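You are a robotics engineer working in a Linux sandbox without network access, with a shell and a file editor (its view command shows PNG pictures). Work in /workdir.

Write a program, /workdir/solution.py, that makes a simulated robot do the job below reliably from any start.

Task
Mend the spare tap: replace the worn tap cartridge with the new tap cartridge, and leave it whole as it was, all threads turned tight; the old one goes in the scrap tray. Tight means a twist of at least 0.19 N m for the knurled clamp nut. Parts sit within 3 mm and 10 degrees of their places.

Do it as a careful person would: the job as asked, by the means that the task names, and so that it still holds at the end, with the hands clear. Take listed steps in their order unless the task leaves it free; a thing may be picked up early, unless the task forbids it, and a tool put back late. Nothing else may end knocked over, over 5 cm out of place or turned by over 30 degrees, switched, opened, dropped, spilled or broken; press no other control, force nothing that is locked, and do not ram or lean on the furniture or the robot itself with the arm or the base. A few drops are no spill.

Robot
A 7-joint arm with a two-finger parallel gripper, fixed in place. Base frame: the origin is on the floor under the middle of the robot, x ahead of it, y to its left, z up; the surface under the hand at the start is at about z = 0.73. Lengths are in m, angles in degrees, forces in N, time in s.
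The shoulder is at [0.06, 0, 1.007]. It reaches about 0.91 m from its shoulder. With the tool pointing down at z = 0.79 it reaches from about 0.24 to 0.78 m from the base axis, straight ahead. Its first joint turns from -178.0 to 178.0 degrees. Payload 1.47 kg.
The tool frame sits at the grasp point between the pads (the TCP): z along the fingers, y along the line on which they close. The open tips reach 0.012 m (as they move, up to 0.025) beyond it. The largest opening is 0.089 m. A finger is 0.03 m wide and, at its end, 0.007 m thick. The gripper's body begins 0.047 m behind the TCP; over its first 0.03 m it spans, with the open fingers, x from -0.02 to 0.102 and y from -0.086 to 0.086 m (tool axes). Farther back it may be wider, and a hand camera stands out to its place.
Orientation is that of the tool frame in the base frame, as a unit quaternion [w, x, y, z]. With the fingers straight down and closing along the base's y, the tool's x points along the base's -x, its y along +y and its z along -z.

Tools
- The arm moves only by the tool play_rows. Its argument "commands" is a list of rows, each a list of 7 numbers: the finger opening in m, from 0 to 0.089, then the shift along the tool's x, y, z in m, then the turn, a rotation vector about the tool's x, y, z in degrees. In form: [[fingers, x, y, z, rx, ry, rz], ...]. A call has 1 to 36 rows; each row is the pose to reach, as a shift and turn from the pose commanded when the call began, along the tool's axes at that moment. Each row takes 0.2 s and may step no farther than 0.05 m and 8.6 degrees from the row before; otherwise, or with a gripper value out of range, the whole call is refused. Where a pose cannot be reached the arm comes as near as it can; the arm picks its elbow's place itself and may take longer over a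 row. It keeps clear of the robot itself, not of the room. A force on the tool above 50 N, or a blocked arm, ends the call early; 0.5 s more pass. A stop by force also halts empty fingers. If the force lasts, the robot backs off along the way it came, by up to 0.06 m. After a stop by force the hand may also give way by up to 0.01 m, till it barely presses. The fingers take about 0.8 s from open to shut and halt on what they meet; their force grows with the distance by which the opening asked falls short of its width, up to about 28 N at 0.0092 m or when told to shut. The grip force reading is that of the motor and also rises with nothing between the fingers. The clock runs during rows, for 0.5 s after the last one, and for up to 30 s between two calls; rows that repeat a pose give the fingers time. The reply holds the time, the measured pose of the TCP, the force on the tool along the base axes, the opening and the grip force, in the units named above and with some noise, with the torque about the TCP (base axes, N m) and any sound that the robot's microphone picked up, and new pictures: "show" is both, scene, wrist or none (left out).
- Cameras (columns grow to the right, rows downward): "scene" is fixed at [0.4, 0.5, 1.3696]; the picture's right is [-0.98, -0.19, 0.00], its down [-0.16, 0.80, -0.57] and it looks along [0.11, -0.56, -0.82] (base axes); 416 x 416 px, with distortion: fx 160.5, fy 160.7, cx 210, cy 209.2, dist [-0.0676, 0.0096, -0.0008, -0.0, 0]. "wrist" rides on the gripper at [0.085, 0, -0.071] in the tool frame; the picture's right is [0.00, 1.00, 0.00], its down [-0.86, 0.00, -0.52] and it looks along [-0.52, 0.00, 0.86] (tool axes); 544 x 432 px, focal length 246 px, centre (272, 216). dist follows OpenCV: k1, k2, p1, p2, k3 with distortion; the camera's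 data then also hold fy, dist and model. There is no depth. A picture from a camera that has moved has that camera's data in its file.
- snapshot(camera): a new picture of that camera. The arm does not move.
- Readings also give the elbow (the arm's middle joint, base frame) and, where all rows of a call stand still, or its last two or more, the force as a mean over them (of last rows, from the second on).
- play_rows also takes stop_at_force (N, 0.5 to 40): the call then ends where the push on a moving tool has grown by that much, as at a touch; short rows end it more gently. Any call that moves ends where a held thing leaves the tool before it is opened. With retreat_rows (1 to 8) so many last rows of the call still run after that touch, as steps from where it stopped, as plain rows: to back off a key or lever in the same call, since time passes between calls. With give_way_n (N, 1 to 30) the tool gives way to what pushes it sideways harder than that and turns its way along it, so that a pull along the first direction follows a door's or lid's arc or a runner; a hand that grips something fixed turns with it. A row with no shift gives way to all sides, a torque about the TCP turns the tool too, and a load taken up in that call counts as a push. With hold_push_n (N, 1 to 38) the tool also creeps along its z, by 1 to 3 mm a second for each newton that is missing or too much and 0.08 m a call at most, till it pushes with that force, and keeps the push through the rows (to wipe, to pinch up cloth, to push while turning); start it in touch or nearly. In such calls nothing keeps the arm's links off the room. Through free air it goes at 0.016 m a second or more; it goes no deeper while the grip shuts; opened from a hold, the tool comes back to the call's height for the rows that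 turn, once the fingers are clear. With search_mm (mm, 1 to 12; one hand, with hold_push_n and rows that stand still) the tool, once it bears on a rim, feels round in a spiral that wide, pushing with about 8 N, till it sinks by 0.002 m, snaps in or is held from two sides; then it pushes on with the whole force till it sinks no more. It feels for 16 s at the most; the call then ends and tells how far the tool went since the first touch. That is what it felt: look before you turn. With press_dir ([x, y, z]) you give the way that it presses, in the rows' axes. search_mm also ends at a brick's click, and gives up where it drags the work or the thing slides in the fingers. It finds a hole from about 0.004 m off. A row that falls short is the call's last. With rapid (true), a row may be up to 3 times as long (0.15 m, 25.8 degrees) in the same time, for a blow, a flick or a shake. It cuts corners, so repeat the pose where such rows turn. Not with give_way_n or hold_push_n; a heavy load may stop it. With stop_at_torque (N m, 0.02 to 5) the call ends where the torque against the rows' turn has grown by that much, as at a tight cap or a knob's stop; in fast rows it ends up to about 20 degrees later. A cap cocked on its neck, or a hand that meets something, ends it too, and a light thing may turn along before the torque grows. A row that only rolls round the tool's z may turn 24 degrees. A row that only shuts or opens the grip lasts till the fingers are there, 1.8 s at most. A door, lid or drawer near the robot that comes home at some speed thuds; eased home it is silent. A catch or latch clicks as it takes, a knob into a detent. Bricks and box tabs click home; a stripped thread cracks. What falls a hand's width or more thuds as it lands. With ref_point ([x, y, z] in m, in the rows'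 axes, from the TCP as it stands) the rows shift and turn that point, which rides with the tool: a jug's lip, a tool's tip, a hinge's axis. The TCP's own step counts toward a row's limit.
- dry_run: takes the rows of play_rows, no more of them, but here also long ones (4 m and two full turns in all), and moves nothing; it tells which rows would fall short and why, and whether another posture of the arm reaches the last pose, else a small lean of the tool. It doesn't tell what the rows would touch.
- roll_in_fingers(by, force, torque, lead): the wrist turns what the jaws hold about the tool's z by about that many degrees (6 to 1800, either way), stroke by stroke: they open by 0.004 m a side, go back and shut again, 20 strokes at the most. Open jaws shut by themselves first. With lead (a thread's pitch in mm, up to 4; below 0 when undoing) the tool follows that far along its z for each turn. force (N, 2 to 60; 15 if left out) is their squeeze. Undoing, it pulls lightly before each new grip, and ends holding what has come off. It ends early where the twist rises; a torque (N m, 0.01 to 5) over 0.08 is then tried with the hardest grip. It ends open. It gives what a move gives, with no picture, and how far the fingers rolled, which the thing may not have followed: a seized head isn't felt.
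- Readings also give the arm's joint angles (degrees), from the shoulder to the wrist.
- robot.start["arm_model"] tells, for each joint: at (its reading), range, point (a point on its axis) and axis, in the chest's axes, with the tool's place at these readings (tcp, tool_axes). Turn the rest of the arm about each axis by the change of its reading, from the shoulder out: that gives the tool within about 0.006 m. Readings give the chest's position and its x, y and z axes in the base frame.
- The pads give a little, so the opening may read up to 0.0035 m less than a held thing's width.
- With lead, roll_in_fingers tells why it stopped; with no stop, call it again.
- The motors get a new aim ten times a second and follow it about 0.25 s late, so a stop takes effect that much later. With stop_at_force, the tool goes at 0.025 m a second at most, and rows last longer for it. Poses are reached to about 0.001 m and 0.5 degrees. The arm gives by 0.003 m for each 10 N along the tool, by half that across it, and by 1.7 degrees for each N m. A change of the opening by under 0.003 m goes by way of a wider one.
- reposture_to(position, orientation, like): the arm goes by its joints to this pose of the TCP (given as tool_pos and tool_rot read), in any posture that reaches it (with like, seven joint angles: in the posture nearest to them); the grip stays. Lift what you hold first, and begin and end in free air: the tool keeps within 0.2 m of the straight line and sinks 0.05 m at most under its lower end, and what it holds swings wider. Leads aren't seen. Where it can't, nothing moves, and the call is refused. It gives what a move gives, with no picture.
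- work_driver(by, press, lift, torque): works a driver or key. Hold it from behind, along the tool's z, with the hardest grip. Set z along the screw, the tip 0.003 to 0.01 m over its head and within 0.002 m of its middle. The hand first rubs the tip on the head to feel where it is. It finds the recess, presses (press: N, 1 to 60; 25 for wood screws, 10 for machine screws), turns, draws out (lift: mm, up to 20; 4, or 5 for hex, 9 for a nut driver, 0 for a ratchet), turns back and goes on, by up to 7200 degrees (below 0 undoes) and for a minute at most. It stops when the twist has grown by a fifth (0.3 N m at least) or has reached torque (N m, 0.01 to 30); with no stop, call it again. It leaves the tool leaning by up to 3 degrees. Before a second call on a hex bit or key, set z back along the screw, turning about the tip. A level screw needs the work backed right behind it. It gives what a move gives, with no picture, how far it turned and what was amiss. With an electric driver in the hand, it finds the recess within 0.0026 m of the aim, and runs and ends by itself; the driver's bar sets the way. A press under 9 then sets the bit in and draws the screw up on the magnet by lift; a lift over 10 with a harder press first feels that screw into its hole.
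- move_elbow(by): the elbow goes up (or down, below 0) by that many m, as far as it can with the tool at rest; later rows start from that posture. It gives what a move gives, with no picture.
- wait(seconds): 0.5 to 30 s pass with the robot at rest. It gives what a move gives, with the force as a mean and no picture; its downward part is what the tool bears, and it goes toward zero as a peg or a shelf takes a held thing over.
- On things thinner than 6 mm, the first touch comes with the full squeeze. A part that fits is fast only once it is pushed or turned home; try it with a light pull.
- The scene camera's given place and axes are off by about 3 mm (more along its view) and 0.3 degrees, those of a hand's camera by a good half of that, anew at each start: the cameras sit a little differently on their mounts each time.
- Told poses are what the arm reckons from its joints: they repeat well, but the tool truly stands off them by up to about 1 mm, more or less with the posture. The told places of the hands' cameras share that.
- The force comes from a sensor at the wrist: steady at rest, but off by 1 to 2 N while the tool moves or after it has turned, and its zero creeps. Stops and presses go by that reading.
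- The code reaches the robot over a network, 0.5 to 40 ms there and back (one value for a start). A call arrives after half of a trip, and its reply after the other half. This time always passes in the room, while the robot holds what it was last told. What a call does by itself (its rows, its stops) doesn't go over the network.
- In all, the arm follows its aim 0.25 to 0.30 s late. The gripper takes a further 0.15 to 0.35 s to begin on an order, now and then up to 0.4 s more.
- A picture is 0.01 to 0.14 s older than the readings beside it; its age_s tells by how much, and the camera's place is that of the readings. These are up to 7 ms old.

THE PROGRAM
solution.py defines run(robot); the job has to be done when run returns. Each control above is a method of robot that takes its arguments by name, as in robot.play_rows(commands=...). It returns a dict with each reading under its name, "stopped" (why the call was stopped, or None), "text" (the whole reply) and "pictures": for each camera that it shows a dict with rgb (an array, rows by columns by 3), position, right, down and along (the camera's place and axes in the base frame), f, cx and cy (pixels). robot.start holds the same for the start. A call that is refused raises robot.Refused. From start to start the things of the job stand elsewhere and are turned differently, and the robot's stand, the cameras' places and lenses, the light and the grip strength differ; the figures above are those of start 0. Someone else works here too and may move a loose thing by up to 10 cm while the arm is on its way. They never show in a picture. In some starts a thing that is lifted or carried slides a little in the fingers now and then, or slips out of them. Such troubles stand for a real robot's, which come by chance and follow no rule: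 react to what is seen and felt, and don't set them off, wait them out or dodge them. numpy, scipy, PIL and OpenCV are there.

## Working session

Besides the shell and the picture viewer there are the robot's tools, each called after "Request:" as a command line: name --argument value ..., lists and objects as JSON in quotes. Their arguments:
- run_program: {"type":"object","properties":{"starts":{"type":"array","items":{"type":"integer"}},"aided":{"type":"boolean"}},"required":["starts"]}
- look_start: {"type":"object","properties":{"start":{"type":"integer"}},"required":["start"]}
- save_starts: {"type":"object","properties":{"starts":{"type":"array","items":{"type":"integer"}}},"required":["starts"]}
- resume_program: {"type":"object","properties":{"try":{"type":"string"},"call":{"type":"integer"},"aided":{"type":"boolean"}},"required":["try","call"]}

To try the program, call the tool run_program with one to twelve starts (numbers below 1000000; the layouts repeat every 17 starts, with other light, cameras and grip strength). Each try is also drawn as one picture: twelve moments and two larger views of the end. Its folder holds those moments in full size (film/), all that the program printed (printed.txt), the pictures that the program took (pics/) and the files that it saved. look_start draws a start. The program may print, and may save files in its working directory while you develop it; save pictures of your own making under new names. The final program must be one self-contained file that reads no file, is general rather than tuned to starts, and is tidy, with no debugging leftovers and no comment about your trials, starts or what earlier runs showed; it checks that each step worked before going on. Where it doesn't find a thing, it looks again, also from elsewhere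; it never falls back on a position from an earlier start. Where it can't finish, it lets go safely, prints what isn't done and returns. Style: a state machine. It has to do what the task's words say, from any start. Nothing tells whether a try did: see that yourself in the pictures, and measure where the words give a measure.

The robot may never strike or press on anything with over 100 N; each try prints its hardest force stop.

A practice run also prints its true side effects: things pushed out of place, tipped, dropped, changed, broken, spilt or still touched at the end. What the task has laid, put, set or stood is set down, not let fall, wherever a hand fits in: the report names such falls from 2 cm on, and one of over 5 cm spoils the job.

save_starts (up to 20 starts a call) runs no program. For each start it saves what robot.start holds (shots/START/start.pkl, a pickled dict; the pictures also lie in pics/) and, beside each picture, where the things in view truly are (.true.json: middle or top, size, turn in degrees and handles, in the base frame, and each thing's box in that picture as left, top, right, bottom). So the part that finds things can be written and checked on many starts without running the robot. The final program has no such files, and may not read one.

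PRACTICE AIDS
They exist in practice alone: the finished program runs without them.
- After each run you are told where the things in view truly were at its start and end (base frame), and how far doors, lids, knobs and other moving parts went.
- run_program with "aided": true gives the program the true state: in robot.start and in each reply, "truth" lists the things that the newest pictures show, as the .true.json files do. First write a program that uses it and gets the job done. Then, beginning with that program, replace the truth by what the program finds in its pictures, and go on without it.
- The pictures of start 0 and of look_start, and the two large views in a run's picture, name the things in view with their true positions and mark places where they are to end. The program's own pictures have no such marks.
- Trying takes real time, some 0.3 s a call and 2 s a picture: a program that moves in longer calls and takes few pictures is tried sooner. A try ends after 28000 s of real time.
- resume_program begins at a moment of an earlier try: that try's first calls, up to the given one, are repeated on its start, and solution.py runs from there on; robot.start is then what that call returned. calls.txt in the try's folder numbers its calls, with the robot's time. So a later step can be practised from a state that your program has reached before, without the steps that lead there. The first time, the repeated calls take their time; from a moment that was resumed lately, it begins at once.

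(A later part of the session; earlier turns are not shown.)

```bash
cd /workdir; cat src/70_skills.py
```

```text
# ---------------------------------------------------------------- skills

SURE, LIKELY = 0.42, 0.25  # agreement of a pose with the pictures
SPARE = 0.022  # how much wider than a part the fingers open
LEANS = (-32.0, 58.0)  # how far the hand can lean with its finger tips at the bench
STROKE = 220.0  # how far the wrist rolls for each grip on the nut
CRAMPED = 12.0  # awkwardness of a pose in which the hand may graze something


def cheapest(options, extra, limit=CRAMPED):
    """Of (cost, option) pairs, the option that costs least with its extra cost; None if none is under the limit."""
    best = None
    for cost, option in sorted(options, key=lambda pair: pair[0]):
        if cost > limit - 0.05:
            break
        cost += extra(option, limit - cost)
        if cost < limit:
            best, limit = option, cost
    return best


def quarters_left(part, in_hand, lean):
    """The lean at which a pinched part rests nearest to upright, and the quarter turns then left."""
    axis = DOWN @ in_hand.R[:, 2]
    upright, middle = -np.degrees(np.arctan2(axis[0], axis[2])), np.mean(LEANS)
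    if part is HANDLE:  # its lever has to pass over the top
        sense = np.sign((tool_turn(0, upright - 90) @ in_hand.R)[2, 0])
        upright = lean + sense * (135 + wrap(sense * (upright - lean) - 135))
    else:
        upright = middle + wrap(upright - middle)
    left = min((k for k in range(-4, 5) if abs(upright - 90 * k - middle) < 49), key=abs)
    return upright - 90 * left, left


class Hand:
    """What the hand can do at the bench: travel, look, grip and set down."""

    def __init__(self, arm, bench):
        self.arm, self.bench = arm, bench
        self.held = self.in_hand = self.pinched = None

    # Moving about

    def clearance(self, tool, obstacles, opening=None):
        hand = hand_shape(round(self.arm.width if opening is None else opening, 3))
        gaps = [self.bench.gap(hand, tool, obstacles)]
        if self.held:
            gaps.append(self.bench.gap(self.held, tool @ self.in_hand, obstacles))
        return min(gaps)

    def awkwardness(self, tools, obstacles, opening, limit):
        """0 for poses with room to spare, above them too; infinite where that cost would pass the limit."""
        cost, linkage = 0.0, self.arm.linkage
        for tool in tools:
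            gap = min(self.clearance(tool.shifted(UP * rise), obstacles, opening) for rise in (0, 0.025, 0.05))
            cost += 3 * ramp(gap, 0.022, 0) ** 2 + CRAMPED * (gap < 0.001) * (1 - gap / 0.003)
            if cost > limit or self.bench.past_wall(tool.apply(hand_shape(round(opening, 3)).points)):
                return np.inf
        for tool in tools:
            cost += max(linkage.strain(tool.shifted(UP * rise)) for rise in (0, 0.06))
            if cost > limit:
                return np.inf
            if tool.tilt < 170:
                forearm = linkage.forearm(tool)
                if min(cKDTree(forearm).query(obstacles)[0].min(), forearm[:, 2].min() - self.bench.z) < 0.075:
                    return np.inf
        return cost

    def lowest_clear(self, tool, obstacles, margin=0.018):
        """The pose, drawn off the wall and raised till the hand and what it holds are clear of everything."""
        points = tool.apply(hand_shape(round(self.arm.width, 3)).points)
        if self.held:
            points = np.r_[points, (tool @ self.in_hand).apply(self.held.points)]
        tool = tool.shifted(UP * max(0.0, self.bench.z + margin - points[:, 2].min())
                            + self.bench.tap.R[:, 0] * self.bench.past_wall(points))
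        while self.clearance(tool, obstacles) < margin:
            tool = self.arm.linkage.within_reach(tool.shifted(UP * 0.01))
        return tool

    def travel(self, goal):
        """Goes to a pose, over whatever stands in the way."""
        self.arm.raise_elbow()
        way, obstacles = self.arm.way_to(goal), self.bench.obstacles()
        floor = min(way[0].p[2], goal.p[2])
        way[1:-1] = [Pose(at_height(pose.p, floor), pose.R) for pose in way[1:-1]]
        way = [self.lowest_clear(pose, obstacles) for pose in way]
        apart = abs(np.subtract.outer(np.arange(len(way)), np.arange(len(way))))
        heights = (np.array([pose.p[2] for pose in way]) - 0.03 * np.maximum(apart - 1, 0)).max(axis=1)
        path = [self.arm.linkage.within_reach(Pose(at_height(pose.p, z), pose.R)) for pose, z in zip(way, heights)]
        self.arm.follow(path + [goal], 0.014 if self.held else 0.03)

    def over(self, point, roll, height):
        """The fingers pointing down over a point, with the wrist's last joint near roll."""
        return Pose(point + UP * height, tool_turn(self.arm.linkage.azimuth(point) - 180 - roll))

    def back_off(self):
        """Rises clear of what is near."""
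        self.arm.follow([self.lowest_clear(self.arm.pose.shifted(UP * 0.01), self.bench.obstacles())], 0.012)

    # Looking

    def look_around(self, point, height, rolls=(-120, 0, 120)):
        """Pictures of a place from all round."""
        views, linkage = [], self.arm.linkage
        for roll in sorted(rolls, reverse=bool(self.arm.joints[6] > 0)):
            tool = linkage.within_reach(self.over(point, roll, height + 0.06)).shifted(UP * -0.06)
            tool = self.lowest_clear(tool, self.bench.obstacles(), 0.025)
            if linkage.solve(tool) is not None:
                self.travel(tool)
                views.append(self.arm.look())
        return views

    def search(self, shape, views, middle, radius, fallen=True):
        """(agreement, pose) of the best fit of a thing that stands or lies on the bench."""
        floor = self.bench.z
        places = likely_places(shape, views, level_grid(middle, radius, [floor + 0.016]), 4)
        fits = [best_fit(shape, views, [resting(shape, R, place, floor) for R in attitudes(shape, fallen)], SLIDING)
                for place in places]
        fits = [(score, pose) for score, pose in fits if score > SURE or (pose and not self.bench.cluttered(shape, pose))]
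        return max(fits, key=lambda fit: fit[0], default=(0.0, None))

    def find_again(self, shape, views):
        """(agreement, pose) of a standing thing: where it was or, if it has been moved, near there."""
        pose = self.bench.things[shape]
        fit = best_fit(shape, views, [pose], SLIDING)
        return fit if fit[0] > SURE else max(fit, self.search(shape, views, pose.p, 0.14, False), key=lambda f: f[0])

    def track(self, view):
        """Notes things that a picture shows to have been moved."""
        for shape, pose in self.bench.things.items():
            if shape is not TAP and abs(pose.p[2] - self.bench.z) < 0.002 and showing(shape, pose, [view]):
                score, found = self.find_again(shape, [view])
                if score > SURE and flat_distance(found.p, pose.p) > 0.008:
                    self.bench.note(shape, found)

    def inspect(self, shape, place):
        """The pose of a thing near a place, from a close look all round; None if it is not there."""
        views = self.look_around(at_height(place, self.bench.z), 0.115)
        score, pose = self.search(shape, views, place, 0.12)
        if shape.rests and (score < SURE or self.bench.gap(shape, pose, self.bench.obstacles(shape)) < 0.004):
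            places = likely_places(shape, views, level_grid(place, 0.05, self.bench.z + np.array([0.016, 0.028, 0.04])), 2)
            starts = [resting(shape, R, middle) for middle in places for R in attitudes(shape, True, True)]
            rival, leaning = best_fit(shape, views, starts, LOOSE)
            if rival > 1.12 * score:
                score, pose = rival, leaning
        return pose if score > LIKELY else None

    def look_for(self, shape, middle):
        """Looks for a thing on the bench around a place; returns whether it was found."""
        self.bench.things.pop(shape, None)
        if not self.held:
            self.arm.grip(WIDE)
        score, pose = self.search(shape, self.look_around(at_height(middle, self.bench.z), 0.24), middle, 0.3)
        pose = self.inspect(shape, pose.apply(shape.middle)) if score > 0.6 * LIKELY else None
        if pose:
            self.bench.note(shape, pose)
        return pose is not None

    def look_along_bench(self, shape):
        if not any(self.look_for(shape, self.bench.tap.apply(np.array([0.02, side, 0]))) for side in (0.15, -0.12, 0.38)):
            raise Trouble(f"the {shape.name} is nowhere to be seen")

    # Gripping

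    def close_on(self, shape, pose, width):
        """Shuts the fingers on a part; they centre it between them."""
        self.arm.grip(0.0)
        if abs(self.arm.width - width) > 0.0045:
            self.arm.grip(width + SPARE)
            raise Trouble(f"the fingers missed the {shape.name}")
        self.arm.held_width = self.arm.width
        self.held, self.in_hand, self.pinched = shape, self.arm.pose.inverse() @ pose, None
        self.bench.things.pop(shape, None)

    def let_go(self, spare=SPARE):
        """Opens the fingers; returns where the part stands."""
        pose = self.bench.things[self.held] = self.arm.pose @ self.in_hand
        self.held = None
        self.arm.grip(self.arm.width + spare)
        return pose

    def reach_down(self, tool):
        """Lowers the open fingers round a part."""
        self.arm.centre_on(tool.p)
        if self.arm.feel(UP * (tool.p[2] - self.arm.pose.p[2]), 4, 0.004):
            if self.arm.pose.p[2] > tool.p[2] + 0.004:
                raise Trouble("the fingers met something on the way down")
            self.arm.shift(UP * MM)

    def top_grip(self, part, pose, fitting):
        """The easiest grip from above on a standing part, in the part's frame; None if there is no room."""
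        if part.round:
            yaws = tool_angles(self.arm.aim.R)[0] - pose.yaw + np.arange(0, 360, 15)
        else:
            yaws = (0, 180, -15, 15, 165, 195) if part is HANDLE else (0, 90, 180, 270)
        obstacles, seat = self.bench.obstacles(part), self.bench.seat(part)

        def extra(grip, limit):
            later = self.arm.linkage.strain(seat @ grip) if fitting and not part.round else 0.0
            return later + self.awkwardness([pose @ grip], obstacles, part.grip[1] + SPARE, limit)

        return cheapest([(0.0, Pose(UP * part.grip[0], tool_turn(yaw))) for yaw in yaws], extra)

    def pads_at(self, point, R, width):
        """The pose with the ends of the pads on either side of a point, but off the bench."""
        tool = Pose(point - R[:, 2] * (tip_reach(width) - 0.005), R)
        lowest = tool.apply(np.concatenate(gripper_blocks(width)[:2]))[:, 2].min()
        return tool.shifted(UP * max(0.0, self.bench.z + 0.0015 - lowest))

    def pinch_options(self, part, pose):
        """(cost, (tool pose, pinch, opening)) of the grips on a part as it lies; those that can stand it up are cheap."""
        for pinch in part.pinches:
            point, lines, width = pinch
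            for line in np.r_[lines, np.negative(lines)] @ pose.R.T:
                cant = np.degrees(np.arcsin(np.clip(line[2], -1, 1)))
                for lean in (*LEANS, -16, 0, 20, 40) * int(abs(cant) < (16 if lines is ACROSS else 40)):
                    R = turn(z=bearing(line) - 90) @ turn(x=cant) @ tool_turn(0, lean)
                    tool = self.pads_at(pose.apply(np.array(point)), R, width)
                    cost = abs(lean) / 200 + abs(cant) / 15
                    if part is not WORN and pose.tilt > 30:
                        regrips = 0 if lines is ALONG else abs(quarters_left(part, tool.inverse() @ pose, lean)[1])
                        cost += 0.4 * regrips if pinch[0] == part.pinches[0][0] else 3.5
                    for spare in (SPARE, 0.01):
                        yield cost + (lines is ALONG) + 0.5 * (spare < SPARE), (tool, pinch, min(width + spare, WIDE))

    def pinch(self, part, pose):
        """Grips a part with the ends of the pads, however it lies."""
        obstacles, own = self.bench.obstacles(part), pose.apply(part.skin)

        def extra(option, limit):
            tool, _, opening = option
            if min(self.clearance(tool.shifted(UP * rise), own, opening) for rise in (0, 0.015)) < 0.001:
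                return np.inf
            return self.awkwardness([tool], obstacles, opening, limit)

        choice = cheapest(self.pinch_options(part, pose), extra, 4 * CRAMPED)
        if choice is None:
            raise Trouble(f"there is no room to grip the {part.name}")
        tool, pinch, opening = choice
        self.arm.grip(opening)
        self.travel(tool.shifted(UP * 0.05))
        score, seen = best_fit(part, [self.arm.look()], [pose], SLIDING)
        if seen and (score < 0.8 * LIKELY or flat_distance(seen.apply(part.middle), pose.apply(part.middle)) > 0.006):
            raise Trouble(f"the {part.name} is no longer where it was seen")
        self.reach_down(tool)
        self.close_on(part, pose, pinch[2])
        self.pinched = pinch

    def placing(self, spot, R):
        """The pose, turned by R, in which the held part rests on a spot."""
        points = (Pose(np.zeros(3), R) @ self.in_hand).apply(self.held.points)
        return Pose(spot - at_height((points.min(axis=0) + points.max(axis=0)) / 2, points[:, 2].min()), R)

    def best_place(self, spots, slants):
        """(spot, yaw) where the held part can be set down, in easy reach, with the hand at each (lean, cant)."""
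        obstacles, now = self.bench.obstacles(), tool_angles(self.arm.aim.R)[0]
        options = [(cost + ramp(flat_distance(spot, self.arm.linkage.shoulder), 0.55, 0.7) + abs(change) / 2000,
                    (spot, now + change)) for cost, spot in spots for change in range(-160, 181, 20)]

        def extra(option, limit):
            tools = [self.placing(option[0], tool_turn(option[1], *slant)) for slant in slants]
            return self.awkwardness(tools, obstacles, min(self.arm.width + SPARE, WIDE), limit)

        choice = cheapest(options, extra)
        if choice is None:
            raise Trouble(f"there is no room to put the {self.held.name} down")
        return choice

    def set_down(self, spot, R):
        """Carries the held part to a spot and lowers it till it rests."""
        tool = self.placing(spot, R)
        self.travel(tool.shifted(UP * 0.025))
        if not self.arm.feel(UP * -0.04) or self.arm.pose.p[2] > tool.p[2] + 0.016:
            raise Trouble(f"the {self.held.name} did not come to rest where it should")

    def put_right(self):
        """Puts the held part on a free spot: on its foot if the grip allows, or else as it is held."""
        part, (_, lean, cant) = self.held, tool_angles(self.arm.pose.R)
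        if self.pinched is HANDLE.pinches[1]:
            return self.tip_over()
        if abs(self.in_hand.R[1, 2]) < 0.3:
            nearest, left = quarters_left(part, self.in_hand, lean)
            if not left or self.pinched is part.pinches[0]:
                return self.upend(nearest, left)
        spot, yaw = self.best_place(self.bench.free_spots(self.arm.pose.p), [(lean, cant), (0, 0)])
        self.set_down(spot, tool_turn(yaw, lean, cant))
        return self.let_go(0.012)

    def upend(self, lean, left):
        """Stands the pinched part on its foot, a quarter turn at a time, never quite letting it free."""
        part, (middle, _, width) = self.held, self.held.pinches[0]
        slants = [(angle, 0) for angle in ((*LEANS, 0) if left else (lean, 0))]
        spot, yaw = self.best_place(self.bench.free_spots(self.arm.pose.p), slants)
        self.set_down(spot, tool_turn(yaw, lean))
        while left:
            pose = self.let_go(0.008)
            point = pose.apply(np.array(middle))
            first, last = LEANS if left > 0 else LEANS[::-1]
            swing = [self.pads_at(point, tool_turn(yaw, angle), width) for angle in np.linspace(lean, first, 19)]
            if self.arm.follow([tool.shifted(UP * 0.002) for tool in swing], stop_at_force=12):
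                raise Trouble("the hand met something while it leaned over")
            self.close_on(part, pose, width)
            lean, left = last, left - np.sign(left)
            self.set_down(spot, tool_turn(yaw, lean))
        return self.let_go()

    def tip_over(self):
        """Sets a handle that was pinched on its side down well past its balance, so that it settles upright."""
        cant = max((-58, 58), key=lambda angle: (tool_turn(0, 0, angle) @ self.in_hand.R)[2, 2])
        lean = min(range(-30, 60, 5), key=lambda angle: abs((tool_turn(0, angle, cant) @ self.in_hand.R)[2, 0]))
        spot, yaw = self.best_place(self.bench.free_spots(self.arm.pose.p), [(lean, cant)])
        self.set_down(spot, tool_turn(yaw, lean, cant))
        pose = self.let_go(0.016)
        self.arm.shift(-0.04 * self.arm.aim.R[:, 2], 0.003)
        return pose

    def top_on_tap(self, part, leeway=0.012):
        """Feels how far over its seated height a part's top is; None if it is not on the tap."""
        opening = 0.022 if part.holes else 0.0
        top = self.bench.seat(part).p + UP * (part.height + tip_reach(opening))
        if self.arm.pose.p[2] < top[2] + leeway:
            self.arm.shift(UP * (top[2] + leeway - self.arm.aim.p[2]))
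        self.arm.grip(opening)
        if not self.arm.feel(top + UP * leeway - self.arm.aim.p, 2.5, 0.004):
            if not self.arm.feel(UP * -(leeway + 0.02), 2.5, 0.001):
                return None
        excess = self.arm.pose.p[2] - top[2]
        self.arm.shift(UP * 0.012)
        return excess
```

```bash
cd /workdir; cat src/80_job.py
```

```text
# ---------------------------------------------------------------- the job

class State(Enum):
    FIND_TAP = auto()
    MEASURE_TAP = auto()
    MAP_BENCH = auto()
    GRIP_ON_TAP = auto()
    UNSCREW = auto()
    PULL_OFF = auto()
    PUT_ASIDE = auto()
    SCRAP = auto()
    FIND_KEY = auto()
    PICK_UP = auto()
    SEAT = auto()
    TIGHTEN = auto()
    CHECK_SEAT = auto()
    DECIDE = auto()
    RECOVER = auto()
    LOCATE = auto()
    STAND_UP = auto()
    WITHDRAW = auto()
    GIVE_UP = auto()
    END = auto()


class Job:
    """The state machine. Each state is the method of its name and returns the next state."""
    BENCH_GUESS = 0.73
    PATIENCE = 60  # states that one step may take

    def __init__(self, robot):
        self.arm = Arm(robot)
        self.bench = self.hand = None
        self.steps = ([("take off", part) for part in (HANDLE, COVER, NUT)] + [("scrap", WORN)]
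                      + [("fit", part) for part in (NEW, NUT, COVER, HANDLE)])
        self.mapped = self.key_known = False
        self.last_seen = self.failed_in = None
        self.effort = self.troubles = 0

    def run(self):
        state = State.FIND_TAP
        while state is not State.END:
            self.effort += 1
            if self.effort + 2 * self.troubles > self.PATIENCE:
                state = State.GIVE_UP
            try:
                state = getattr(self, state.name.lower())()
            except (Trouble, self.arm.robot.Refused) as trouble:
                print(f"{state.name}: {trouble}")
                state = self.after_trouble(state, trouble)

    def after_trouble(self, state, trouble):
        if isinstance(trouble, Slipped):
            self.hand.held = self.arm.held_width = None
            self.last_seen = self.arm.pose.p
        self.failed_in = state
        self.troubles += 1
        return State.END if state is State.GIVE_UP else State.RECOVER

    @property
    def task(self):
        return self.steps[0][0]

    @property
    def part(self):
        return self.steps[0][1]

    def step_done(self):
        self.steps.pop(0)
        self.effort = self.troubles = 0
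        return State.DECIDE

    def place_tap(self, handle):
        self.bench = Bench(handle.shifted(-UP * HANDLE.seat))
        self.hand = Hand(self.arm, self.bench)

    # Finding things

    def find_tap(self):
        arm, top = self.arm, self.BENCH_GUESS + TAP_HEIGHT
        arm.shift(UP * max(0.0, top + 0.2 - arm.aim.p[2]), 0.03)
        arm.grip(WIDE)
        for radius, azimuths in ((0.4, range(-10, 91, 20)), (0.44, range(110, -91, -20))):
            views = []
            for azimuth in azimuths:
                pose = Pose(at_height(arm.linkage.shoulder + radius * heading(azimuth), top + 0.22), tool_turn(azimuth - 35))
                if views:
                    arm.follow([pose])
                else:
                    arm.reposture(pose)
                views.append(arm.look())
            dots = [view.on_level(pair, top) for view in views for pair in view.dot_pairs()]
            starts = [Pose((red + blue) / 2 - UP * HANDLE.height, turn(z=bearing(red - blue) + 90)) for red, blue in dots]
            grid = level_grid(arm.linkage.shoulder, 0.75, [top - HANDLE.height / 2], 0.008)
            starts += [resting(HANDLE, R, place) for place in likely_places(HANDLE, views, grid, 2) for R in attitudes(HANDLE)]
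            score, handle = best_fit(HANDLE, views, [pose for pose in starts if len(showing(HANDLE, pose, views)) > 1], LEVEL)
            if score > SURE:
                self.place_tap(handle)
                return State.MEASURE_TAP
        raise Trouble("the tap is not seen")

    def measure_tap(self):
        """Fixes the tap's axis and heading by sight, and its height by touch."""
        self.arm.reposture(self.hand.over(at_height(self.arm.pose.p, self.bench.z), 0, 0.36))
        views = self.hand.look_around(self.bench.tap.p, TAP_HEIGHT + 0.09)
        score, handle = best_fit(HANDLE, views, [self.bench.seat(HANDLE)], LEVEL)
        if score < LIKELY:
            raise Trouble("the handle is not where it seemed to be")
        self.place_tap(handle)
        self.hand.travel(Pose(handle.p + UP * 0.075, self.arm.aim.R))
        excess = self.hand.top_on_tap(HANDLE)
        if excess is None:
            raise Trouble("the handle is not felt where it was seen")
        self.arm.grip(WIDE)
        views += self.hand.look_around(self.bench.tap.p, TAP_HEIGHT + 0.035)
        self.arm.mount, handle = calibrate(views, handle.shifted(UP * excess))
        self.place_tap(handle)
        return State.MAP_BENCH

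    def sweep(self, sides, lean, opening):
        """A row of views along the bench."""
        tap, linkage, views = self.bench.tap, self.arm.linkage, []
        self.arm.grip(opening)
        for side in sides:
            point = tap.apply(np.array([0.07, side, 0.32]))
            azimuth, radius = linkage.azimuth(point), np.clip(flat_distance(point, linkage.shoulder), 0.33, 0.6)
            yaw = azimuth + min(wrap(tap.yaw + 170 - azimuth), -30)
            self.hand.travel(Pose(at_height(linkage.shoulder + radius * heading(azimuth), point[2]), tool_turn(yaw, lean)))
            views.append(self.arm.look())
        return views

    def map_bench(self):
        tap, sides = self.bench.tap, np.linspace(-0.15, 0.5, 11)
        rows = [self.sweep(sides, 10, WIDE), self.sweep(sides[::-1] + 0.03, -10, 0.0)]
        views = sum(rows, [])
        for shape in (NEW, TRAY):
            score, pose = self.hand.search(shape, views, tap.p, 0.6, fallen=False)
            if score > LIKELY:
                self.bench.things[shape] = pose
        self.bench.chart(rows)
        for shape in (NEW, TRAY):
            if shape not in self.bench.things:
                self.hand.look_along_bench(shape)
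        self.mapped = True
        return State.DECIDE

    def decide(self):
        """Chooses what to do for the current step from where its part is."""
        if not self.steps:
            return State.WITHDRAW
        part, pose = self.part, self.bench.things.get(self.part)
        if pose is None:
            return State.LOCATE
        self.last_seen = pose.p
        if pose.p[2] > self.bench.z + 0.07:
            return State.GRIP_ON_TAP
        if self.task == "scrap" and self.bench.in_tray(part, pose):
            return self.step_done()
        if pose.tilt > 1 or abs(pose.p[2] - self.bench.z) > 0.002:
            return State.STAND_UP
        if self.task == "take off" and not self.bench.in_tray(part, pose):
            return self.step_done()
        return State.FIND_KEY if part is NEW and not self.key_known else State.PICK_UP

    # Taking the tap apart

    def grip_on_tap(self):
        part, pose = self.part, self.bench.things[self.part]
        if part.round:
            tool = self.hand.over(pose.p, STROKE / 2 if part is NUT else 0, part.grip[0])
        else:
            grips = [pose @ Pose(UP * part.grip[0], tool_turn(yaw)) for yaw in (0, 180)]
            tool = min(grips, key=self.arm.linkage.strain)
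        self.arm.grip(part.grip[1] + SPARE + (0.02 if self.troubles else 0))
        self.hand.travel(tool.shifted(UP * 0.04))
        self.hand.reach_down(tool)
        self.hand.close_on(part, pose, part.grip[1])
        return State.UNSCREW if part is NUT else State.PULL_OFF

    def regrip(self, roll, place):
        """Lets go of the nut, rolls the wrist to this angle and grips it again with the TCP at a place."""
        pose = self.hand.let_go(0.012)
        self.arm.shift(place - self.arm.aim.p)
        self.arm.roll(roll - self.arm.joints[6], 20)
        self.hand.close_on(NUT, pose, NUT.grip[1])

    def unscrew(self):
        """Turns the nut up stroke by stroke, with a light pull after each."""
        first = self.arm.pose.p
        for stroke in range(1, 2 * THREAD_TURNS * 360 // int(STROKE)):
            self.arm.roll(-STROKE, 8, PITCH * STROKE / 360, stop_at_torque=1.5 if stroke == 1 else 0.3)
            if not self.arm.feel(UP * 0.007, 9, 0.0008):
                return State.PULL_OFF
            self.regrip(STROKE / 2, first + UP * PITCH * min(stroke * STROKE / 360, THREAD_TURNS))
        raise Trouble("the clamp nut does not come off its thread")

    def pull_off(self):
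        if self.arm.feel(UP * (self.part.entry + 0.004), 18):
            raise Trouble(f"the {self.part.name} does not come off")
        self.hand.back_off()
        return State.SCRAP if self.task == "scrap" else State.PUT_ASIDE

    def confirm_resting(self, pose, floor):
        """Rises from a part that was just set down and sees that it has stayed there."""
        part, self.key_known, self.last_seen = self.part, False, pose.p
        self.arm.shift(UP * 0.045)
        R = turn(z=pose.yaw) if pose.tilt < 45 else pose.R
        score, seen = best_fit(part, [self.arm.look()], [resting(part, R, pose.apply(part.middle), floor)], SLIDING)
        if score < LIKELY or flat_distance(seen.p, pose.p) > 0.005:
            return State.LOCATE
        self.bench.things[part] = seen
        return State.DECIDE

    def put_aside(self):
        self.hand.track(self.arm.look())
        spot, yaw = self.hand.best_place(self.bench.free_spots(self.bench.tap.p), [(0, 0)])
        self.hand.set_down(spot, tool_turn(yaw))
        return self.confirm_resting(self.hand.let_go(), self.bench.z)

    def scrap(self):
        hand, things = self.hand, self.bench.things
        lean = tool_angles(self.arm.aim.R)[1]
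        hand.track(self.arm.look())
        tray = things[TRAY]
        spot, yaw = hand.best_place(self.bench.tray_spots(), [(lean, 0)])
        hand.travel(hand.placing(spot, tool_turn(yaw, lean)).shifted(UP * 0.06))
        score, seen = hand.find_again(TRAY, [self.arm.look()])
        if score < LIKELY:
            hand.look_along_bench(TRAY)
            return State.SCRAP
        self.bench.note(TRAY, seen)
        if flat_distance(seen.p, tray.p) > 0.006:
            return State.SCRAP
        hand.set_down(spot, tool_turn(yaw, lean))
        return self.confirm_resting(hand.let_go(), self.bench.z + TRAY_FLOOR)

    # Putting it together

    def find_key(self):
        pose = self.bench.things[NEW]
        self.arm.grip(0.06)
        views = self.hand.look_around(pose.p, 0.115)
        score, pose = best_fit(NEW, views, [pose], SLIDING)
        if score < LIKELY:
            return State.LOCATE
        yaw = key_direction(pose, views)
        if yaw is None:
            yaw = key_direction(pose, self.hand.look_around(pose.p, 0.115, (-150, -60, 60)))
        if yaw is None:
            return State.STAND_UP
        self.bench.things[NEW], self.key_known = Pose(pose.p, turn(z=yaw)), True
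        return State.PICK_UP

    def pick_up(self):
        part, pose, hand = self.part, self.bench.things[self.part], self.hand
        grip = hand.top_grip(part, pose, self.task == "fit")
        if grip is None:
            return State.STAND_UP
        self.arm.grip(part.grip[1] + SPARE)
        hand.travel((pose @ grip).shifted(UP * 0.045))
        views = [self.arm.look()]
        free = SLIDING * ([1] * 5 + [part is HANDLE])
        score, seen = best_fit(part, views, [pose], free)
        if score < LIKELY or flat_distance(seen.p, pose.p) > 0.005:
            return State.LOCATE
        self.arm.follow([(seen @ grip).shifted(UP * 0.04)])
        hand.reach_down(seen @ grip)
        views.append(self.arm.look())
        hand.close_on(part, refine(part, seen, views, free), part.grip[1])
        hand.in_hand.p[1] = 0.0
        return {"fit": State.SEAT, "scrap": State.SCRAP, "take off": State.PUT_ASIDE}[self.task]

    def seat(self):
        part, arm, hand = self.part, self.arm, self.hand
        seat = self.bench.seat(part).shifted(UP * PITCH * THREAD_TURNS * (part is NUT))
        if part.round:
            R = hand.over(seat.p, -STROKE / 2 if part is NUT else 0, 0).R
        else:
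            R = tool_turn(tool_angles(seat.R @ hand.in_hand.R.T)[0])
        tool = Pose(seat.p - R @ hand.in_hand.p, R)

        def excess():
            return arm.pose.p[2] - tool.p[2]

        hand.travel(hand.lowest_clear(tool, self.bench.obstacles()))
        if not arm.feel(UP * (part.entry + 0.006 - excess()), 3, 0.004):
            arm.centre_on(tool.p)
            arm.feel(UP * -(excess() + 0.004), 4)
        if excess() > 0.003:
            arm.play(np.zeros((5, 6)), hold_push_n=6, search_mm=4)
        for twist in (10, -20, 35, -50):
            if part is NEW and excess() > 0.011:
                arm.roll(twist, 1.5, hold_push_n=4, stop_at_torque=0.1)
        if excess() > 0.011:
            raise Trouble(f"the {part.name} does not go home")
        if part is NUT:
            return State.TIGHTEN
        arm.feel(UP * -0.008, 9, 0.001)
        hand.let_go()
        return State.CHECK_SEAT

    def tighten(self):
        """Runs the nut down stroke by stroke, slowly near the end, till it resists."""
        arm, turned = self.arm, 0.0
        while turned < (THREAD_TURNS + 2) * 360:
            yaw = arm.pose.yaw
            if turned == 0:
                resists = arm.roll(STROKE, 8, hold_push_n=5, stop_at_torque=0.22)
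            elif turned < THREAD_TURNS * 360 - STROKE - 60:
                resists = arm.roll(STROKE, 8, -PITCH * STROKE / 360, stop_at_torque=0.2)
            else:
                resists = any(arm.roll(STROKE / 2, 3.1, -PITCH * STROKE / 720, stop_at_torque=0.17) for _ in range(2))
            turned += (yaw - arm.pose.yaw + 10) % 360 - 9
            place = self.bench.seat(NUT).p + UP * (NUT.grip[0] + PITCH * max(0.0, THREAD_TURNS - turned / 360))
            self.regrip(-STROKE / 2, place)
            if resists and self.nip_up():
                self.hand.let_go()
                return State.CHECK_SEAT
            if resists:
                turned += 30
                self.regrip(-STROKE / 2, place)
        raise Trouble("the clamp nut does not take its thread")

    def nip_up(self):
        """Turns by small steps; returns whether the twist has passed what tight means, with a good margin."""
        self.arm.rest()
        zero = self.arm.twist
        if not self.arm.roll(30, 1.0, stop_at_torque=TIGHT):
            return False
        for _ in range(20):
            self.arm.roll(1.2, 1.2)
            if self.arm.twist - zero > 1.9 * TIGHT:
                return True
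        return self.arm.twist - zero > 1.5 * TIGHT

    def check_seat(self):
        part = self.part
        excess = self.hand.top_on_tap(part)
        if excess is None or excess < -0.003:
            return State.LOCATE
        seat = self.bench.things[part] = self.bench.seat(part).shifted(UP * excess)
        if excess > 0.0018:
            raise Trouble(f"the {part.name} stands {excess / MM:.1f} mm proud")
        if part is HANDLE:
            self.arm.grip(WIDE)
            score, seen = best_fit(part, [self.arm.look()], [seat], SLIDING)
            if score > LIKELY and abs(wrap(seen.yaw - seat.yaw)) > 6:
                raise Trouble("the handle sits askew")
        return self.step_done()

    def withdraw(self):
        self.hand.travel(Pose(self.bench.tap.apply(np.array([0.1, 0, 0.33])), self.arm.aim.R))
        print("The tap is mended and the worn cartridge is in the scrap tray.")
        return State.END

    # When something has gone wrong

    def recover(self):
        self.arm.rest(2.0)
        if not self.mapped:
            return State.FIND_TAP
        if self.hand.held and self.failed_in in (State.UNSCREW, State.PULL_OFF, State.TIGHTEN):
            self.hand.let_go()
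        self.hand.back_off()
        if self.hand.held:
            return State.STAND_UP
        self.failed_in = None
        return State.LOCATE if self.steps else State.WITHDRAW

    def locate(self):
        """Finds a part that is not where it was: on the bench nearby, back on the tap, or farther off."""
        part, hand, self.key_known = self.part, self.hand, False
        if not hand.look_for(part, self.last_seen):
            hand.travel(hand.over(self.bench.tap.p, 0, TAP_HEIGHT + 0.07))
            excess = hand.top_on_tap(part, 0.035)
            if excess is not None and excess > -0.003:
                self.bench.things[part] = self.bench.seat(part).shifted(UP * excess)
            else:
                hand.back_off()
                hand.look_along_bench(part)
        return State.DECIDE

    def stand_up(self):
        """Takes a part that has fallen over, or stands awkwardly, and stands it on a free spot."""
        part, hand = self.part, self.hand
        if not hand.held:
            hand.pinch(part, self.bench.things[part])
        if part is WORN and self.failed_in is not State.SCRAP:
            return State.SCRAP
        self.failed_in = None
        return self.confirm_resting(hand.put_right(), self.bench.z)

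    def give_up(self):
        print("Not done: " + "; ".join(f"{task} the {part.name}" for task, part in self.steps))
        if self.hand and self.hand.held:
            self.arm.feel(UP * (self.bench.z - self.arm.pose.p[2]), 3, 0.004)
            self.hand.let_go()
        self.arm.shift(UP * max(0.0, self.BENCH_GUESS + TAP_HEIGHT + 0.09 - self.arm.pose.p[2]))
        return State.END


def run(robot):
    Job(robot).run()
```

```bash
cd /workdir; cat dev/hooks.py dev/drops.py dev/build dev/sum dev/lg dev/fake.py dev/ed.py; ls runs | tail -30
```

```text
# ================= development hooks
import pickle as _pk, time as _tm, sys as _sys
np.set_printoptions(precision=4, suppress=True, linewidth=220)
def LOG(*a):
    with open('log.txt','a') as f: print(*a,file=f)
DROPS=(0,range(8))
class Spy:
    def __init__(s,robot):
        s._r=robot; s.start=robot.start; s.Refused=robot.Refused; s.last=robot.start; s.n=0; s.truth={}; s.alltruth={}; s.arm=None; s.state=''
        g=np.random.default_rng(int(robot.start['pictures']['wrist']['rgb'].sum()) if robot.start.get('pictures') else 0)
        s.drops={int(k):g.uniform(.15,.9) for k in g.choice(DROPS[1],DROPS[0],replace=False)}
    def __getattr__(s,name):
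        f=getattr(s._r,name)
        def call(**kw):
            who=[]; fr=_sys._getframe(1)
            while fr and fr.f_code.co_name!='run':
                if isinstance(fr.f_locals.get('self'),Arm): s.arm=fr.f_locals['self']
                if fr.f_code.co_name not in('play','follow','shift'): who.append(fr.f_code.co_name)
                fr=fr.f_back
            if s.n>=1100: raise RuntimeError('too many calls')
            step=8-len(JOB.steps) if s.n else 0
            if name=='play_rows' and step in s.drops and JOB.hand and JOB.hand.held and who[0]=='travel' and s.state in('put_aside','scrap','seat'):
                rows=kw['commands']; k=max(1,int(len(rows)*s.drops.pop(step))); f(commands=rows[:k]); z=[0.0]*6
                f(commands=[[min(.088,s.arm.width+.012)]+z]); r=f(commands=[[0.0]+z]); s.n+=3
                r['stopped']='what was held left the tool'; LOG('      DROP')
            else: r=f(**kw); s.n+=1
            if name=='snapshot':
                rr={**s.last,'truth':None,**r,'mount':np.r_[s.arm.mount.p,turn_vector(s.arm.mount.R)]}; rr.pop('arm_model',None)
                _pk.dump(rr,open(f'v{s.n:03d}.pkl','wb')); s.truth={x['name']:x for x in r.get('truth') or []}; s.alltruth.update(s.truth)
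                LOG(s.n,'/'.join(who[::-1]),'PIC')
            elif 'tool_pos' in r:
                s.last=r; q=r['tool_rot']; e=tool_angles(Rotation.from_quat([*q[1:],q[0]]).as_matrix())
                extra=[l.replace("the force on the tool changed by as much as was asked","TOUCH").split('; the commanded')[0] for l in r['text'].split('\n') if not l.startswith(('time_s','tool_pos','tool_rot','contact_force','wrist_torque','grip_width','finger_force','joint angles','elbow','chest','joints allow','stops so','mean force'))]
                LOG(s.n,'/'.join(who[::-1]),'t%.0f'%r['time_s'],'%.1f %.1f %.1f'%tuple(np.array(r['tool_pos'])*1e3),'a %.0f %.0f %.0f'%tuple(e),'F %.1f %.1f %.1f'%tuple(r['contact_force']),'T',r['wrist_torque'][2],'w%.1f'%(r['grip_width']*1e3),'J',*[int(x) for x in r['joint angles'][2:]],*extra)
            return r
        return call
TN={'handle':'tap handle','cover':'tap cover','clamp nut':'knurled clamp nut','worn cartridge':'worn tap cartridge','new cartridge':'tap cartridge','scrap tray':'scrap tray'}
def _centre(S,P):
    c=(S.points.max(0)+S.points.min(0))/2
    return P.apply(c+([0.0017,0,0] if 'cartridge' in S.name and P.tilt<5 else 0))
def _desc(S,P):
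    if P is None: return 'None'
    t=SPY.truth.get(TN.get(S.name)); c=_centre(S,P)
    o='%s %.1f %.1f %.1f yaw %.0f tilt %.0f'%(S.name,*c*1e3,P.yaw,P.tilt)
    if t: o+=' | err %.1f %.1f %.1f yaw %.0f truetilt %.0f'%(*(c-t['centre'])*1e3,wrap(P.yaw-t['yaw']+90),t['tilt'])
    return o
_bf=best_fit
def best_fit(S,views,starts,free):
    t=_tm.process_time(); r=_bf(S,views,starts,free); LOG('      fit %.2f'%r[0],_desc(S,r[1]),'free',int(sum(free)),'%.1fs'%(_tm.process_time()-t)); return r
_fl=find_leaflets
def find_leaflets(P,T,m):
    r=_fl(P,T,m); o=''; np.save('cloud.npy',P)
    for L in r:
        c=L.apply(np.array([-0.1,0,0])); xs=[x for k,x in SPY.alltruth.items() if 'leaflet' in k and flat_distance(x['centre'],c)<0.3]
        if xs: x=xs[0]; e=turn(z=x['yaw']-90).T@(c-x['centre']); o+=' | %s %.0f %.0f yaw %.0f'%(x['name'][:4],e[0]*1e3,e[1]*1e3,wrap(L.yaw-x['yaw']+90))
        else: o+=' | ? %s'%T.inverse().apply(c)
    LOG('      leaflets',o); return r
_cal=calibrate
def calibrate(v,h):
    m,p=_cal(v,h); LOG('      mount',m.p*1e3,turn_vector(m.R),_desc(HANDLE,p)); return m,p
_kd=key_direction
def key_direction(P,v):
    y=_kd(P,v); LOG('      key',y if y is None else _desc(NEW,Pose(P.p,turn(z=y)))); return y
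def _wrap_state(name):
    f=getattr(Job,name)
    def g(self):
        LOG('==',name.upper(),self.steps[0][1].name if self.steps else '','call',SPY.n,'cpu %.0f'%_tm.process_time()); SPY.state=name
        if self.bench is not None: _pk.dump(dict(state=name,n=SPY.n,steps=len(self.steps),mount=self.arm.mount.__dict__,tap=self.bench.tap.__dict__,things={k.name:v.__dict__ for k,v in self.bench.things.items()},clutter=self.bench.clutter,wall=self.bench.wall,leaflets=[p.__dict__ for p in self.bench.leaflets],to_edge=self.bench.to_edge),open('bench.pkl','wb'))
        try: return f(self)
        except Exception as e: LOG('!!',type(e).__name__,e); raise
    g.__code__=g.__code__.replace(co_name='run'); setattr(Job,name,g)
for _s in State:
    if _s is not State.END: _wrap_state(_s.name.lower())
def run(robot):
    global SPY,JOB
    SPY=Spy(robot); JOB=Job(SPY); SPY.arm=JOB.arm; JOB.run()
DROPS=(2,range(8))
#!/bin/bash
cd /workdir; cat src/*.py "$@" > solution.py; python -c "import solution"
#!/bin/bash
# short summary of runs: dev/sum 017
cd /workdir
for d in runs/$1_*; do echo "## $d  $(grep -c PIC $d/log.txt) pics $(grep '^==' $d/log.txt | tail -1 | sed 's/.*cpu/cpu/') $(grep -h leaflets $d/log.txt | cut -c16-)"
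grep '^==\|^!!' $d/log.txt | grep -v DECIDE | awk '/^!!/{printf "[%s] ",substr($0,4,70);next}{printf "%s:%s@%s ",$2,substr($3,1,2),$(NF-2)}' | sed 's/FIND_TAP:ha@0 MEASURE_TAP:ha@[0-9]* MAP_BENCH:ha@[0-9]* //; s/GRIP_ON_TAP:\(..\)@[0-9]* \(UNSCREW:..@[0-9]* \)\?PULL_OFF:..@[0-9]* \(PUT_ASIDE\|SCRAP\):..@\([0-9]*\) /off:\1@\4 /g; s/\(FIND_KEY:..@[0-9]* \)\?PICK_UP:\(..\)@[0-9]* SEAT:..@\([0-9]*\) \(TIGHTEN:..@[0-9]* \)\?CHECK_SEAT:..@[0-9]* /fit:\2@\3 /g'; echo; done
#!/bin/bash
# dev/lg run from to
awk -v a=$2 -v b=$3 '/^[0-9]/{n=$1} n>=a && n<=b' /workdir/runs/$1/log.txt | grep -v 'PIC$\|^== DECIDE' | sed 's/ truetilt/ tt/; s/stopped in row/row/' | awk '!($1=="fit" && $2<'${4:-0.15}')' | cut -c1-200
from common import *
class FakeRobot:
    def __init__(s,f=None):
        s.start=pickle.load(open('/workdir/shots/0/start.pkl','rb'))
        if f: s.start={**s.start,**pickle.load(open(f,'rb'))}
class Got(Exception): pass
def fake(d):
    arm=Arm(FakeRobot(sorted(glob.glob(d+'/v*.pkl'))[-1])); B=loadbench(d); H=Hand(arm,B)
    arm.grip=lambda o:setattr(arm,'width',o)
    def tr(g): raise Got(g)
    H.travel=tr
    return H
def sub(f,a,b,n=1):
    f='/workdir/'+f; s=open(f).read()
    assert s.count(a)==n,(f,s.count(a),a[:70])
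    open(f,'w').write(s.replace(a,b))
def between(f,a,b,new):
    f='/workdir/'+f; s=open(f).read(); assert s.count(a)==1,(f,s.count(a),a)
    i=s.index(a); j=s.index(b,i+1) if b else len(s)
    open(f,'w').write(s[:i]+new+s[j:])
BA,SH,VI,FI,MA,AR,SK,JO,HO='src/10_basics.py src/20_shapes.py src/30_view.py src/40_fit.py src/50_map.py src/60_arm.py src/70_skills.py src/80_job.py dev/hooks.py'.split()
011_start5
011_start6
011_start7
012_start15
012_start6
013_start12
013_start14
013_start2
013_start3
013_start5
013_start9
014_start10
014_start2
014_start6
015_start10
016_start10
017_start0
017_start1
017_start10
017_start2
017_start4
017_start9
018_start11
018_start12
018_start15
018_start3
018_start5
018_start7
018_start8
018_start9
```

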